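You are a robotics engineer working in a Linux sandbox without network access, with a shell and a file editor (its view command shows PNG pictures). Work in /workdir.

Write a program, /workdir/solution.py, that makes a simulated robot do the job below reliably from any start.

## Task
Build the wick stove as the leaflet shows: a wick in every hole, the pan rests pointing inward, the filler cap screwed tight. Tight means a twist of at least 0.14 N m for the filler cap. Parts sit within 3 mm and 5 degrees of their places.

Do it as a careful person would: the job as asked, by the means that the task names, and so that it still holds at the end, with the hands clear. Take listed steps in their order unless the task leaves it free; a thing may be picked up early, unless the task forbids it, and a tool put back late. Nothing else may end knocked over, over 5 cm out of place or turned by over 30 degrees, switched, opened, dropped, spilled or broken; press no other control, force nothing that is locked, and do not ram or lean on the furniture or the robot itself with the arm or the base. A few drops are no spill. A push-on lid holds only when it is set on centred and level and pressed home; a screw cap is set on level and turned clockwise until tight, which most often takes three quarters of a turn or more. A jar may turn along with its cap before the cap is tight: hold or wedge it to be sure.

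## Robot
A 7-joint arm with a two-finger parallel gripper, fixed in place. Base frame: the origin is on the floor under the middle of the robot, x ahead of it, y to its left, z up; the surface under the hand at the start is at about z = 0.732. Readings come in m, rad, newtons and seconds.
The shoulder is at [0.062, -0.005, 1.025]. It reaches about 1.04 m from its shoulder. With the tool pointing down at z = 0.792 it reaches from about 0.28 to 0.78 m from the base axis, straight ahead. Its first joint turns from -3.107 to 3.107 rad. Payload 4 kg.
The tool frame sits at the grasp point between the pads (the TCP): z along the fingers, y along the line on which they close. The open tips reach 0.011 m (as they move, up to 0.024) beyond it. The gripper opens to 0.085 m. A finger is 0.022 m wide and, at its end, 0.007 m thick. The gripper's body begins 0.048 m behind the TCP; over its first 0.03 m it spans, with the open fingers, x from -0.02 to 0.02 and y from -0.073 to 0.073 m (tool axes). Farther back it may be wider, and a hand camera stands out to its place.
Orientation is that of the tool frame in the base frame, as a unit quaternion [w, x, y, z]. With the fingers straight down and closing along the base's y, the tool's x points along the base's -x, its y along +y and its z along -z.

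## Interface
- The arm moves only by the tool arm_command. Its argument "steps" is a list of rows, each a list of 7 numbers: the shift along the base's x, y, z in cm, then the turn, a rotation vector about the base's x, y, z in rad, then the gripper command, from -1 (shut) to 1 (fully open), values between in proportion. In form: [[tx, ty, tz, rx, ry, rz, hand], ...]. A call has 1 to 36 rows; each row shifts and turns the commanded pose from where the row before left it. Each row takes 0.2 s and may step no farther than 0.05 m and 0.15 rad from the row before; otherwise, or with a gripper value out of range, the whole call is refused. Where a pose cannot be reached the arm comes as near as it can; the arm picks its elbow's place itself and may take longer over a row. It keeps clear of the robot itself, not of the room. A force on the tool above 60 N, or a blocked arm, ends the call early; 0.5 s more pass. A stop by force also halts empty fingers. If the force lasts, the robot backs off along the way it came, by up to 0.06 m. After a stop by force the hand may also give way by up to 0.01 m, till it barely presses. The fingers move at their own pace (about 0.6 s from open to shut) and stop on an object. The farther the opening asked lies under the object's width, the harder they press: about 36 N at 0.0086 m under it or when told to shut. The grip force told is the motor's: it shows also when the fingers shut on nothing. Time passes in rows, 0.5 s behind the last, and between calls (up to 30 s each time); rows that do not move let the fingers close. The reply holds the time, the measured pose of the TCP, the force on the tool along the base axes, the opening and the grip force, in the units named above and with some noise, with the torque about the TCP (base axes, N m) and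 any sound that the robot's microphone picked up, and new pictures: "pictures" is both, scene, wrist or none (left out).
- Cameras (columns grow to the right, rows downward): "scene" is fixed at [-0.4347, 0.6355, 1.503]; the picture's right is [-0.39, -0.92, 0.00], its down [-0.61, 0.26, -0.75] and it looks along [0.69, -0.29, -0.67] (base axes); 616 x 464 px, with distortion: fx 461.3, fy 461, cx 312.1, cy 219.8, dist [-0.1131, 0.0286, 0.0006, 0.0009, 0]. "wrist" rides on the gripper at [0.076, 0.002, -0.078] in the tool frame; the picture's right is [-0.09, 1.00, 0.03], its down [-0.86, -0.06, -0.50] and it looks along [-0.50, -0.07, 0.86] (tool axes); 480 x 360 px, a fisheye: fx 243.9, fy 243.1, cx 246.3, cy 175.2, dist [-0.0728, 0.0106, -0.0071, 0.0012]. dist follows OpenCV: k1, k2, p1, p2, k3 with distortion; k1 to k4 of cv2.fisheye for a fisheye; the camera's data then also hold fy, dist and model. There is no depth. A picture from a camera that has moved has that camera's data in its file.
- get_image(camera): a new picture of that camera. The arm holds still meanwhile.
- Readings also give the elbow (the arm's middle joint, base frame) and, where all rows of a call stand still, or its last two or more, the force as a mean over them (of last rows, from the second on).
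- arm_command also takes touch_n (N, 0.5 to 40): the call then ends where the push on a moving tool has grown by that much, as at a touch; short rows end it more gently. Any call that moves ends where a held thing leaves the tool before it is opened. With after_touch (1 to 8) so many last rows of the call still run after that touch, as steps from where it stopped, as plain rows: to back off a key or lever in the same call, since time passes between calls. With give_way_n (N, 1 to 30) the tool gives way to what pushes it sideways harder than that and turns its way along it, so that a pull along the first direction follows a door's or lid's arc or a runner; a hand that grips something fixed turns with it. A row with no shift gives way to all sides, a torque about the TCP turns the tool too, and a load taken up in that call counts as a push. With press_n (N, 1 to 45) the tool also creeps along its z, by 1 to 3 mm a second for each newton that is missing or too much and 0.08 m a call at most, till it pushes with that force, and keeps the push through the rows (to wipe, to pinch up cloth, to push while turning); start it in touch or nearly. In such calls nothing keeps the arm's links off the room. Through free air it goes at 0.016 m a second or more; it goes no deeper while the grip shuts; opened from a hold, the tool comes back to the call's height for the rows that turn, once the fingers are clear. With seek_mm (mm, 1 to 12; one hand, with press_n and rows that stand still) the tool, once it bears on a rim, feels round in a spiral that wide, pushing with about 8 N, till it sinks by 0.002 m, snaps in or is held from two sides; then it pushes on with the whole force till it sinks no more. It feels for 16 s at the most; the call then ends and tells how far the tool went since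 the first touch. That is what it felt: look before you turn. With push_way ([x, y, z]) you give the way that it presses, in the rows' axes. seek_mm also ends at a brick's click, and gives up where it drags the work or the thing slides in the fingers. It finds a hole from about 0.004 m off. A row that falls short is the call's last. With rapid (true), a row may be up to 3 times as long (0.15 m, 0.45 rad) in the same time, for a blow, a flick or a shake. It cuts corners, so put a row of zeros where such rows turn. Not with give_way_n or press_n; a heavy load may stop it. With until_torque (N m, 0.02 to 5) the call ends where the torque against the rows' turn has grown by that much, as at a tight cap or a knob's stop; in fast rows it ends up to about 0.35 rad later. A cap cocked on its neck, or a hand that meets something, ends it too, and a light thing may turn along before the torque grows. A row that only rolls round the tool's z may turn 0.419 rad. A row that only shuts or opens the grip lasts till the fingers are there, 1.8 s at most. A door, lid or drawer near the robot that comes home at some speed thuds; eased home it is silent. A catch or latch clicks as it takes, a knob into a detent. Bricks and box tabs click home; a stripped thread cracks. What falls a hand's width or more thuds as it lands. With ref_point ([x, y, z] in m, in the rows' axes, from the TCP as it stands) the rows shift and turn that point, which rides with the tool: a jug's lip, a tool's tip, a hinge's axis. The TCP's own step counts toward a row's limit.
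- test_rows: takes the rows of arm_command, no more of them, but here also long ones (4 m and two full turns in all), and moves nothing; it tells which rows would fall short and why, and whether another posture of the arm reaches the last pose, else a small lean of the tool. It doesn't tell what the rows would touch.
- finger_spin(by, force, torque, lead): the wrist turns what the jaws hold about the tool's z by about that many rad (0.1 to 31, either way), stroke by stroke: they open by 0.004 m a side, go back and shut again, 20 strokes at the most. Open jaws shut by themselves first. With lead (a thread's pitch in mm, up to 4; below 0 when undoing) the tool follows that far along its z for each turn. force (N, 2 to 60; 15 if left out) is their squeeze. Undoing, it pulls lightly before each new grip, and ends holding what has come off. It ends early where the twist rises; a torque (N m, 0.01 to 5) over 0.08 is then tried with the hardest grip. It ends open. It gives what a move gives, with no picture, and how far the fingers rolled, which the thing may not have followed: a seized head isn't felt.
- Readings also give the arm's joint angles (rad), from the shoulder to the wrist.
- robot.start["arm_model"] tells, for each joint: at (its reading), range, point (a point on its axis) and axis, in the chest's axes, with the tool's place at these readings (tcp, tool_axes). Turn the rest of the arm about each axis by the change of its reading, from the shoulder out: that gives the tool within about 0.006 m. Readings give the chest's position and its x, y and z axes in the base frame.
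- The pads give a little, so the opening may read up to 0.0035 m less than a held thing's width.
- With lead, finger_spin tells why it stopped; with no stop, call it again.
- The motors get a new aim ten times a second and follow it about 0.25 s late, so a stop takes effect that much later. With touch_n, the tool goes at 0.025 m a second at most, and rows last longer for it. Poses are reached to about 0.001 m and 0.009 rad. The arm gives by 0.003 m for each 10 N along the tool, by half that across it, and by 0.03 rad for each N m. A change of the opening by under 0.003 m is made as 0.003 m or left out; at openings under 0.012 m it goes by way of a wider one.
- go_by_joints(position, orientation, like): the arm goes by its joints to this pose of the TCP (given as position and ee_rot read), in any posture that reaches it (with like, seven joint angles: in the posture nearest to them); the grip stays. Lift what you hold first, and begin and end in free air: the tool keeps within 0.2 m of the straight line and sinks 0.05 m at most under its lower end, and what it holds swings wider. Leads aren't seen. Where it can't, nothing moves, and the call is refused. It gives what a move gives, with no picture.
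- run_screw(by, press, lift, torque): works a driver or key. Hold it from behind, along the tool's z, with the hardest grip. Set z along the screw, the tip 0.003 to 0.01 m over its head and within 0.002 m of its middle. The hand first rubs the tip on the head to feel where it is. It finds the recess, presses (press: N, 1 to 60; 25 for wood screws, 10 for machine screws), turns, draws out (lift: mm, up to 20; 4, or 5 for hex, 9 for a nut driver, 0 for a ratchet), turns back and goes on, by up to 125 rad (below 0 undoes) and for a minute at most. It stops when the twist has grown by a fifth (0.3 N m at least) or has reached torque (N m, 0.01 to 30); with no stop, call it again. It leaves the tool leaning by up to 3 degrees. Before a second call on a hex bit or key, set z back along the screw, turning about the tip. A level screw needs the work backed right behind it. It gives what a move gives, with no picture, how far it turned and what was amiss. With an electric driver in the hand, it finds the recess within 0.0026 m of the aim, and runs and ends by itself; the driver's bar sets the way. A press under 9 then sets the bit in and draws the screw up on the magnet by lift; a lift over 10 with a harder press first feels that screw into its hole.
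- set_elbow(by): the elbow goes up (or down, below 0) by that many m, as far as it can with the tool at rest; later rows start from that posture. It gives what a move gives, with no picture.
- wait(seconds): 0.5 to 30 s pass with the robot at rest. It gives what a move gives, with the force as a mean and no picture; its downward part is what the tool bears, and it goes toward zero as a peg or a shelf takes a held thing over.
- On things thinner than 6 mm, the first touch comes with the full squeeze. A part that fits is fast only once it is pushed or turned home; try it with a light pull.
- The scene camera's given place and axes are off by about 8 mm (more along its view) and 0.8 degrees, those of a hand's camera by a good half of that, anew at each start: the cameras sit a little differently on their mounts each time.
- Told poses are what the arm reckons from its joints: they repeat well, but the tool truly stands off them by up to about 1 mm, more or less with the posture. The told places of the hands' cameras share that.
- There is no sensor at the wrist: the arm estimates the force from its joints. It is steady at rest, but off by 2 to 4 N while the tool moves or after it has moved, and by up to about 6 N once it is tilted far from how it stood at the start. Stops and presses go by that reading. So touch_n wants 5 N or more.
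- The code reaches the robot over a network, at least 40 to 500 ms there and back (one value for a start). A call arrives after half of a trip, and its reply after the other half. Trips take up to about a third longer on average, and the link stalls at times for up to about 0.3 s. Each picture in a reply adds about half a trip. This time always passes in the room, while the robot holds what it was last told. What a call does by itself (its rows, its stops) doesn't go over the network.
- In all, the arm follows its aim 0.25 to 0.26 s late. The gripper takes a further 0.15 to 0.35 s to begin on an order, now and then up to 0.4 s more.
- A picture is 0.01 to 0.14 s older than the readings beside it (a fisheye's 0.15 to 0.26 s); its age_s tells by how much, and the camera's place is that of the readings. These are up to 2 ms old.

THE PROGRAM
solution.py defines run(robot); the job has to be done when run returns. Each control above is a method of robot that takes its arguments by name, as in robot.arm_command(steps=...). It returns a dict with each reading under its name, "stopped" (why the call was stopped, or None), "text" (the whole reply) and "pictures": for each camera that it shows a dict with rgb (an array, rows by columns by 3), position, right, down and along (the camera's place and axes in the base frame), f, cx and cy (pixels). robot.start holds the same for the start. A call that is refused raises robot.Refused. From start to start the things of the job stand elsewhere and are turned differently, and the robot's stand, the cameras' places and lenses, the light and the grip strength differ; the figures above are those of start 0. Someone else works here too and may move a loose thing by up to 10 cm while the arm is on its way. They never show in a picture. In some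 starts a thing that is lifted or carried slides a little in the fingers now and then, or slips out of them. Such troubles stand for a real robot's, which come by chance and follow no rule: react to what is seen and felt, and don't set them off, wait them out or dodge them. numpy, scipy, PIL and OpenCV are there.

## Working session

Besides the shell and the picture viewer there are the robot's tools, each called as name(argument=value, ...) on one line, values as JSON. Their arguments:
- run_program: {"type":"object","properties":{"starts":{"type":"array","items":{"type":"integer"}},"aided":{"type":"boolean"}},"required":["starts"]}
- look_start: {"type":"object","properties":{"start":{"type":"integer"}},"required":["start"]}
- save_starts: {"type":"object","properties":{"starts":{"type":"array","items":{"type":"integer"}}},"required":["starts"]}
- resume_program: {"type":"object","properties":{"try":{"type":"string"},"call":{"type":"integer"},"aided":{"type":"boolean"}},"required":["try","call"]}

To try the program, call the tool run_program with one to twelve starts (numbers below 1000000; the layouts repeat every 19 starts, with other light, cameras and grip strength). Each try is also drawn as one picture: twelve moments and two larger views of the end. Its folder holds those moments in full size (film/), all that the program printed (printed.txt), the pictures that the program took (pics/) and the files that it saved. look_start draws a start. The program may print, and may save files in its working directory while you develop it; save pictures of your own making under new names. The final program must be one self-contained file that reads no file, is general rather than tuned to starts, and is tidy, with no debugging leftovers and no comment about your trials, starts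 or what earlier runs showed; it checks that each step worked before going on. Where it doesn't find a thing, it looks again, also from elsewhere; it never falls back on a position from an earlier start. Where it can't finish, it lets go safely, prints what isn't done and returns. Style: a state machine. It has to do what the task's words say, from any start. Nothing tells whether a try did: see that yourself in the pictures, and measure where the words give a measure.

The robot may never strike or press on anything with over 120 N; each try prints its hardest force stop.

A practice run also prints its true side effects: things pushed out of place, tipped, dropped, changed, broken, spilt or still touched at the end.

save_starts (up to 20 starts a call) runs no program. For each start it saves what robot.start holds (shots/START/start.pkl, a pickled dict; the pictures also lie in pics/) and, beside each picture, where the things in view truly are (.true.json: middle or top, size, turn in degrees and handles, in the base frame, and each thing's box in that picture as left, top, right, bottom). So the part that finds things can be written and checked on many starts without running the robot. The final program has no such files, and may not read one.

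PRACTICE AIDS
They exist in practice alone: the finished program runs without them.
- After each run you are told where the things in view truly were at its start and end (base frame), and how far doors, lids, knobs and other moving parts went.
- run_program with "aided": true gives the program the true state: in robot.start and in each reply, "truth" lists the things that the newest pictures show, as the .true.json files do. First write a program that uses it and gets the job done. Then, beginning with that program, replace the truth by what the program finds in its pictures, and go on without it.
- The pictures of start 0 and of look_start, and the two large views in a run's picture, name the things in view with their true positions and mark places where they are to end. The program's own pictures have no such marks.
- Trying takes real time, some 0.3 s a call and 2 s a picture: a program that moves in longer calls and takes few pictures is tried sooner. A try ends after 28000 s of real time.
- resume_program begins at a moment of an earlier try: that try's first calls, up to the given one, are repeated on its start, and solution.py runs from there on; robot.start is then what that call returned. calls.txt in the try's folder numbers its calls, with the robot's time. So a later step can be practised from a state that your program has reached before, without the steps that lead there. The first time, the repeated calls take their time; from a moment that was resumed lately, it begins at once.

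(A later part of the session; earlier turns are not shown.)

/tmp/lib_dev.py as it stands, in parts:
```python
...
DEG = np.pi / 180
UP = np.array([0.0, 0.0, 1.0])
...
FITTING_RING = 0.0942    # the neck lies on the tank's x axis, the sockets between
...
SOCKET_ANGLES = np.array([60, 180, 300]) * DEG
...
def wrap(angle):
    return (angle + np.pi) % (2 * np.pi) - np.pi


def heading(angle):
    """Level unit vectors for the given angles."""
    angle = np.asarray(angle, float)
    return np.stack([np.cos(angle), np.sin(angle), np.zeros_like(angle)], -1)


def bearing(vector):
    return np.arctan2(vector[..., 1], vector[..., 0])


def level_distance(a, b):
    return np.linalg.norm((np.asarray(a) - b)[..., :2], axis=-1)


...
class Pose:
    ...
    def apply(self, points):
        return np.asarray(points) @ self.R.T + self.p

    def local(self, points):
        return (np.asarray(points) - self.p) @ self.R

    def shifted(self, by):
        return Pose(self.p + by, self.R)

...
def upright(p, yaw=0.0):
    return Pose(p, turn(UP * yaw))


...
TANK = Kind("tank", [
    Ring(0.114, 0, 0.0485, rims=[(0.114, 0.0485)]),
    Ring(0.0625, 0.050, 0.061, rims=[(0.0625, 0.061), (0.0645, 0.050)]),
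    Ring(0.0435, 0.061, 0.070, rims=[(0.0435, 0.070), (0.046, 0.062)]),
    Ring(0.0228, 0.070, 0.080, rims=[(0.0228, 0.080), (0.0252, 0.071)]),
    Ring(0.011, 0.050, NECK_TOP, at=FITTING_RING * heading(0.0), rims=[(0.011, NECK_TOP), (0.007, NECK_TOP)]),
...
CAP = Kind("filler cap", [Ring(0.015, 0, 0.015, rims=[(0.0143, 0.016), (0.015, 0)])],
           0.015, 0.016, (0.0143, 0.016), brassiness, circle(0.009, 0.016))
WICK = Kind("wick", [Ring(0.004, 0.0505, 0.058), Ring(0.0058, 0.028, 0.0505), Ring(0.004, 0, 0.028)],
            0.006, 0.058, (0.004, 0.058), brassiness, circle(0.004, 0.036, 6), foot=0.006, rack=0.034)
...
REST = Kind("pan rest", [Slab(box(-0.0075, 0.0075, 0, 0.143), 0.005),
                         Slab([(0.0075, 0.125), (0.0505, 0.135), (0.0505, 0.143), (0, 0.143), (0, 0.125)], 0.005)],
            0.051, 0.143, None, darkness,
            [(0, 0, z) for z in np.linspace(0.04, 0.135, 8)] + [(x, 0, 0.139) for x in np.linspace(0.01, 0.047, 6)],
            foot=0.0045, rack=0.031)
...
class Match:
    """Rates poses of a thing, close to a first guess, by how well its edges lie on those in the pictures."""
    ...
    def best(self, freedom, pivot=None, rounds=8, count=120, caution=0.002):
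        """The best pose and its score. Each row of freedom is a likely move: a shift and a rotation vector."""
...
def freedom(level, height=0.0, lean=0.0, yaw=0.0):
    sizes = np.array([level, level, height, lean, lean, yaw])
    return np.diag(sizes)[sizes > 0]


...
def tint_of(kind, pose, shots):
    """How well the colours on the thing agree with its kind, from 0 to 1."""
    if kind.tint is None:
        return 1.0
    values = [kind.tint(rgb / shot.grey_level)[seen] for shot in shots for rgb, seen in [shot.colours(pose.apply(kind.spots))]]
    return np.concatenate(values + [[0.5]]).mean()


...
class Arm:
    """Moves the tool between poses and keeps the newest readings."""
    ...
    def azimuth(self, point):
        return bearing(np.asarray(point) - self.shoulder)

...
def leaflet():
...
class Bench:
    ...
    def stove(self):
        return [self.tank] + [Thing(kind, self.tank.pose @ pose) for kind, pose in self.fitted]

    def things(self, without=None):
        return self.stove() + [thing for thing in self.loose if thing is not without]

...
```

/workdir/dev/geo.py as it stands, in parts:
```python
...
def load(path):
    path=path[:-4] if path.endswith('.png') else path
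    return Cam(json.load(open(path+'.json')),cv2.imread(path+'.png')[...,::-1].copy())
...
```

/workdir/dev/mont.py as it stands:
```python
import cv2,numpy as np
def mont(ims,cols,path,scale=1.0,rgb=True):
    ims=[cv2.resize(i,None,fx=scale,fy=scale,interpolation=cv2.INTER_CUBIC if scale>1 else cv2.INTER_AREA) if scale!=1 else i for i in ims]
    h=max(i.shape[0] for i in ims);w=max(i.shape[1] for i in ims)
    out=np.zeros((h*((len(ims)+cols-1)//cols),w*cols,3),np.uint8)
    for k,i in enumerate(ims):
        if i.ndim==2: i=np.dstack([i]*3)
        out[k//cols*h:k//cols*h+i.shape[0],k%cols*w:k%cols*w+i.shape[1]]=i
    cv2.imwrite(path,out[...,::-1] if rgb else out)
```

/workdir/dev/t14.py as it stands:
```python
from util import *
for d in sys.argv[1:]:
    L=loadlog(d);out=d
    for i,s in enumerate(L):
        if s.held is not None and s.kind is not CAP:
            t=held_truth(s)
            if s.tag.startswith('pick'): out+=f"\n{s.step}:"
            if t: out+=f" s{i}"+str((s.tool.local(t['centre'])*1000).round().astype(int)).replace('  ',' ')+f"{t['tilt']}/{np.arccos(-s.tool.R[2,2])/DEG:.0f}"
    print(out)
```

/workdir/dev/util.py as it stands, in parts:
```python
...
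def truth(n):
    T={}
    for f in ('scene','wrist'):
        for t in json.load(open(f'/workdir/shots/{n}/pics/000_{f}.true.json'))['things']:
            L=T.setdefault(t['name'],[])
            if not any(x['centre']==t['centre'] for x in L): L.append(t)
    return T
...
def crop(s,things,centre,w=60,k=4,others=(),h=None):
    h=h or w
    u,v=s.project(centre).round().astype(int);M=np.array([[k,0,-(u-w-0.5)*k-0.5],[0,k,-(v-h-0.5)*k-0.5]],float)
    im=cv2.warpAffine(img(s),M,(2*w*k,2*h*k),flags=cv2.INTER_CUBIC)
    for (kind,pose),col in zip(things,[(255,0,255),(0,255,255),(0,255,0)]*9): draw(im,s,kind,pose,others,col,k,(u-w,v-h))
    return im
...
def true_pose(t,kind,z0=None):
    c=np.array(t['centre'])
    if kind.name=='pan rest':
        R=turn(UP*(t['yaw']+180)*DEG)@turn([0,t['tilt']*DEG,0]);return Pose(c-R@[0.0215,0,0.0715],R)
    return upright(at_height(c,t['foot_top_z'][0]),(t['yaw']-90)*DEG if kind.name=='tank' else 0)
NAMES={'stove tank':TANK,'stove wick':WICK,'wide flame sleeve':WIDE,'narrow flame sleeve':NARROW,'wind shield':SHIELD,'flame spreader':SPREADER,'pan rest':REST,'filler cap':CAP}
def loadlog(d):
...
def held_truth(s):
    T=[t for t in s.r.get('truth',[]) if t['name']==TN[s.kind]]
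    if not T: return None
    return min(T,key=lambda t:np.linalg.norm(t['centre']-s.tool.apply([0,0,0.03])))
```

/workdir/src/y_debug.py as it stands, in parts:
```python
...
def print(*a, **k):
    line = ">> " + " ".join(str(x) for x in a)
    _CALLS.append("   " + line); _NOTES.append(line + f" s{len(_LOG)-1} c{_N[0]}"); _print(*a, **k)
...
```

```bash
cd /workdir && python3 dev/t14.py runs/011_start0 | tail -8;  grep -A12 "wide sleeve: tank s74" runs/011_start0/trace.txt | cut -c1-250; grep -A8 "pan rest 1: track2 s97" runs/011_start0/trace.txt | cut -c1-250
```

```text
wind shield: s90[ -1 -66 53]0/0
wind shield: s91[ -1 -66 54]0/0 s92[ 0 -66 55]0/0
pan rest 1: s97[22 1 59]2/1
pan rest 1: s98[22 0 75]3/1 s99[21 0 75]2/0 s100[22 0 75]2/0 s101[23 0 74]0/0
pan rest 2: s113[21 0 60]2/1
pan rest 2: s114[20 0 59]2/1 s115[20 0 70]2/0 s116[20 0 70]2/0 s117[19 0 70]3/1
pan rest 3: s129[21 0 58]2/1
pan rest 3: s130[21 0 58]1/1 s131[21 1 58]1/0
   # wide sleeve: tank s74 c393 0.59 185.52 err 0.2 -0.1 0.6 tilt 0.0/0 yaw 0.5
393 t800.1 send/line/settle/seat [0.3684, 0.4545, 0.9299] F[1.1, -0.3, -0.2] T[-0.11, 0.09, -0.14] gap 0.0032 j7 -0.176 
394 t801.1 send/line/settle/seat [0.3672, 0.4537, 0.9298] F[2.1, 0.0, -0.8] T[-0.15, 0.24, -0.11] gap 0.0032 j7 -0.185 
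395 t802.1 send/line/settle/seat [0.3673, 0.4549, 0.9292] F[1.4, -0.4, -0.6] T[-0.1, 0.15, -0.1] gap 0.0032 j7 -0.183 
396 t804.3 send/line/seat [0.3677, 0.4543, 0.8938] F[1.1, -0.7, 0.5] T[0.14, 0.07, -0.19] gap 0.0032 j7 -0.187 
397 t806.8 send/line/seat [0.3673, 0.4539, 0.8858] F[1.4, -1.6, 0.7] T[0.17, 0.13, -0.16] gap 0.0032 j7 -0.19 stopped in row 8: the force on the tool changed by as much as was asked; the commanded pose now lies on the row's line, as far along as the 
   # wide sleeve: touch s74 c398 4.14
398 t808.6 send/rest/seat [0.3675, 0.4544, 0.8858] F[0.04, -3.91, 9.74] T[0.0, 0.29, -0.17] gap 0.0032 j7 -0.192 
   # wide sleeve: press s74 c399 4.14
399 t809.6 send/line/release [0.3676, 0.4544, 0.8858] F[1.0, -1.9, 7.8] T[0.11, 0.09, -0.17] gap 0.0032 j7 -0.19 
400 t812.0 send/rest/grip/release [0.3675, 0.4543, 0.8858] F[1.66, -1.2, 1.26] T[0.07, 0.17, -0.15] gap 0.014 j7 -0.19 
401 t813.7 send/line/release [0.3672, 0.4543, 0.9089] F[1.5, -0.5, 0.2] T[-0.03, 0.23, -0.23] gap 0.014 j7 -0.187 
402 t815.6 send/follow/go/look/inspect [0.3936, 0.4124, 0.9793] F[2.8, 0.1, 0.9] T[-0.17, 0.33, -0.2] gap 0.0605 j7 -0.096 
   # pan rest 1: track2 s97 c500 0.75 -6.64 -0.65 6.95 -1.37 err -5.6 1.0 -8.2 tilt 2.6/2 yaw 0.5
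500 t992.2 send/line/pick [0.5136, 0.1706, 0.9026] F[1.3, -0.6, -1.7] T[-0.01, 0.13, -0.14] gap 0.0049 j7 -0.284 
501 t993.2 send/rest/shoot/_shoot2/pick [0.5135, 0.1705, 0.9023] F[1.15, -0.79, -1.51] T[0.03, 0.13, -0.15] gap 0.0049 j7 -0.284 
   shot 98 pick
   # pan rest 1: track s98 c502 0.31 err 0.0 -0.1 15.6 tilt 0.9/3 yaw 0.4
   # pan rest 1: track2 s98 c502 0.66 0.24 0.30 4.61 0.51 err -0.4 -0.9 11.2 tilt 0.6/3 yaw -0.0
502 t1001.2 send/follow/go/carry [0.4977, 0.432, 0.9563] F[1.6, -0.7, 3.2] T[0.12, 0.18, -0.05] gap 0.0049 j7 2.203 
503 t1002.2 send/rest/shoot/_shoot2/carry [0.4976, 0.4319, 0.9563] F[1.72, -0.45, 3.23] T[0.15, 0.16, -0.05] gap 0.0049 j7 2.203 
   shot 99 carry/workdir/dev/t14.py:8: RuntimeWarning: invalid value encountered in arccos
  if t: out+=f" s{i}"+str((s.tool.local(t['centre'])*1000).round().astype(int)).replace('  ',' ')+f"{t['tilt']}/{np.arccos(-s.tool.R[2,2])/DEG:.0f}"
```

```bash
cd /workdir && cat > dev/t15.py <<'E'
from util import *
for d in sys.argv[1:]:
    _,log=pickle.load(open(d+'/log.pkl','rb'));last=None;out=d[-7:]
    for i,r in enumerate(log):
        t=[t for t in r.get('truth',[]) if t['name']=='stove tank']
        if t:
            c=np.r_[np.array(t[0]['centre'][:2])*1000,t[0]['yaw']]
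            if last is not None and np.abs(c-last).max()>1.5: out+=f" |{r['step']} s{i} {(c-last).round(0)}"
            last=c
    print(out)
E
python3 dev/t15.py runs/011_*; grep "take2\|tighten" runs/011_start7/trace.txt | grep -v settle | tail -8 | cut -c1-330; grep -c . runs/011_start7/trace.txt
```

```text
_start0 |pan rest 1 s101 [-2.  0.  1.]
_start1
start11
start15 |pan rest 1 s114 [2. 0. 0.]
start16
_start2
_start4
_start5 |wick 4 s46 [-1.  2. -1.]
_start7
_start9
69 t150.0 send/tighten [0.304, 0.3584, 0.8092] F[-0.7, -1.5, -0.9] T[0.37, 0.07, 0.15] gap 0.0441 j7 -0.782 
73 t160.6 tighten [0.3045, 0.358, 0.8084] F[1.97, -2.81, 0.85] T[0.53, 0.42, 0.0] gap 0.0441 j7 -2.154 fingers rolled: 2.094 strokes: 2
74 t162.9 send/tighten [0.3047, 0.358, 0.8088] F[-1.0, -1.3, 1.9] T[0.15, 0.18, 0.06] gap 0.0441 j7 -0.773 
78 t173.4 tighten [0.3048, 0.3576, 0.8086] F[-1.27, -1.1, -0.14] T[0.23, -0.16, -0.18] gap 0.0441 j7 -2.122 fingers rolled: 2.094 strokes: 2
79 t175.7 send/tighten [0.3051, 0.3585, 0.808] F[0.1, -0.8, 1.6] T[0.23, 0.14, -0.03] gap 0.0441 j7 -0.77 
83 t186.3 tighten [0.3044, 0.3582, 0.8073] F[-0.49, -2.95, -0.23] T[0.4, 0.13, 0.06] gap 0.0441 j7 -2.114 fingers rolled: 2.094 strokes: 2
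84 t188.6 send/tighten [0.3048, 0.3584, 0.8078] F[-1.1, -0.8, 0.5] T[0.23, 0.04, 0.05] gap 0.0441 j7 -0.756 
85 t204.7 tighten [0.3044, 0.3587, 0.807] F[0.53, -2.49, -0.27] T[0.48, 0.34, -0.15] gap 0.0441 j7 -1.477 fingers rolled: 1.518 strokes: 3 stopped: the twist at the wrist rose to the torque asked for
879
```

```bash
cd /workdir && cat > dev/t16.py <<'E'
from util import *
# score profile along the part's axis for held shots
res=[]
for d in sys.argv[2:]:
    for i,s in enumerate(loadlog(d)):
        if s.held is None or s.kind is CAP or 'look' in s.tag: continue
        if s.kind is WICK and s.step not in('wick 1','wick 5','wick 8'): continue
        t=held_truth(s)
        if not t or s.gap<0.001: continue
        pose=s.tool@s.held;k=s.kind
        true=(pose.apply([0.0215 if k is REST else 0,0,k.height/2])-t['centre'])[2]
        prof=[]
        for sl in np.arange(-8,25,2)*0.001:
            m=Match(k,pose.shifted(-UP*sl),[s],s.things)
            if not m.views: prof.append((sl,0,0));continue
            p,sc=m.best(freedom(0.0005,0.0007,0.006),s.tool.apply([0,0,0.01]),rounds=4,count=64,caution=0.005)
            prof.append(((pose.p-p.p)[2],sc,m.weight))
        res.append((d[-7:],i,k.name,s.tag.split('/')[0],true,np.array(prof)))
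pickle.dump(res,open(sys.argv[1],'wb'))
E
export OMP_NUM_THREADS=1; (python3 dev/t16.py /tmp/p1.pkl runs/011_start{0,1,2,4,5} & python3 dev/t16.py /tmp/p2.pkl runs/011_start{7,9,11,15,16}; wait) 2>&1 | tail -5
cat > dev/t17.py <<'E'
import pickle,numpy as np
R=pickle.load(open('/tmp/p1.pkl','rb'))+pickle.load(open('/tmp/p2.pkl','rb'))
for k in sorted({r[2] for r in R}):
    rows=[];bad=[]
    for d,i,n,tag,true,P in R:
        if n!=k: continue
        b=P[:,1].argmax();e=(P[b,0]-true)*1000
        near=np.abs(P[:,0]-true)<0.0028
        rows.append((e,P[near,1].max(),P[near,1].max()-P[np.abs(P[:,0]-true)>0.0045,1].max()))
        if abs(e)>3: bad.append(f"{d}/{i}{tag[:2]} e{e:.0f} {P[b,1]:.2f}/{P[near,1].max():.2f}")
    A=np.array(rows);print(k,len(A),'err pct',np.percentile(A[:,0],[5,50,95]).round(1),'score',np.percentile(A[:,1],[0,5,50]).round(2),'margin',np.percentile(A[:,2],[0,5,50]).round(2));print('   ',len(bad),'; '.join(bad[:14]))
E
python3 dev/t17.py
```

```text
flame spreader 30 err pct [-0.3  1.   1.9] score [0.45 0.48 0.55] margin [0.1  0.1  0.18]
    0 
narrow sleeve 28 err pct [-3.6 -0.7  0.9] score [0.41 0.45 0.56] margin [-0.01  0.    0.1 ]
    2 _start4/79pi e-4 0.61/0.61; _start4/80ca e-5 0.63/0.61
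pan rest 126 err pct [-6.   1.3 16.9] score [0.   0.42 0.63] margin [-0.3  -0.08  0.02]
    67 _start0/97pi e-4 0.64/0.64; _start0/113pi e4 0.65/0.64; _start0/115ca e-13 0.63/0.54; _start0/116se e-13 0.67/0.60; _start0/129pi e-3 0.63/0.62; _start0/130pi e-4 0.58/0.56; _start0/131ca e-3 0.61/0.59; _start1/98pi e-3 0.67/0.66; _start1/99ca e-3 0.72/0.70; _start1/105re e-3 0.72/0.68; _start1/119ca e-7 0.65/0.59; _start1/120se e-3 0.63/0.62; _start1/125pi e-6 0.65/0.64; _start1/126pi e-4 0.62/0.62
wick 91 err pct [0.2 1.6 3.1] score [0.29 0.35 0.41] margin [-0.    0.08  0.14]
    7 _start1/25pi e3 0.43/0.42; _start2/26ca e-4 0.37/0.36; _start4/48pi e3 0.46/0.45; _start4/50ca e5 0.41/0.40; _start9/48pi e3 0.39/0.37; start11/66pi e4 0.45/0.43; start11/68ca e3 0.45/0.44
wide sleeve 30 err pct [-1.2 -0.4  0.6] score [0.53 0.54 0.58] margin [0.11 0.11 0.18]
    0 
wind shield 30 err pct [-0.5  0.2  1.4] score [0.59 0.59 0.64] margin [0.15 0.17 0.22]
    0 
```

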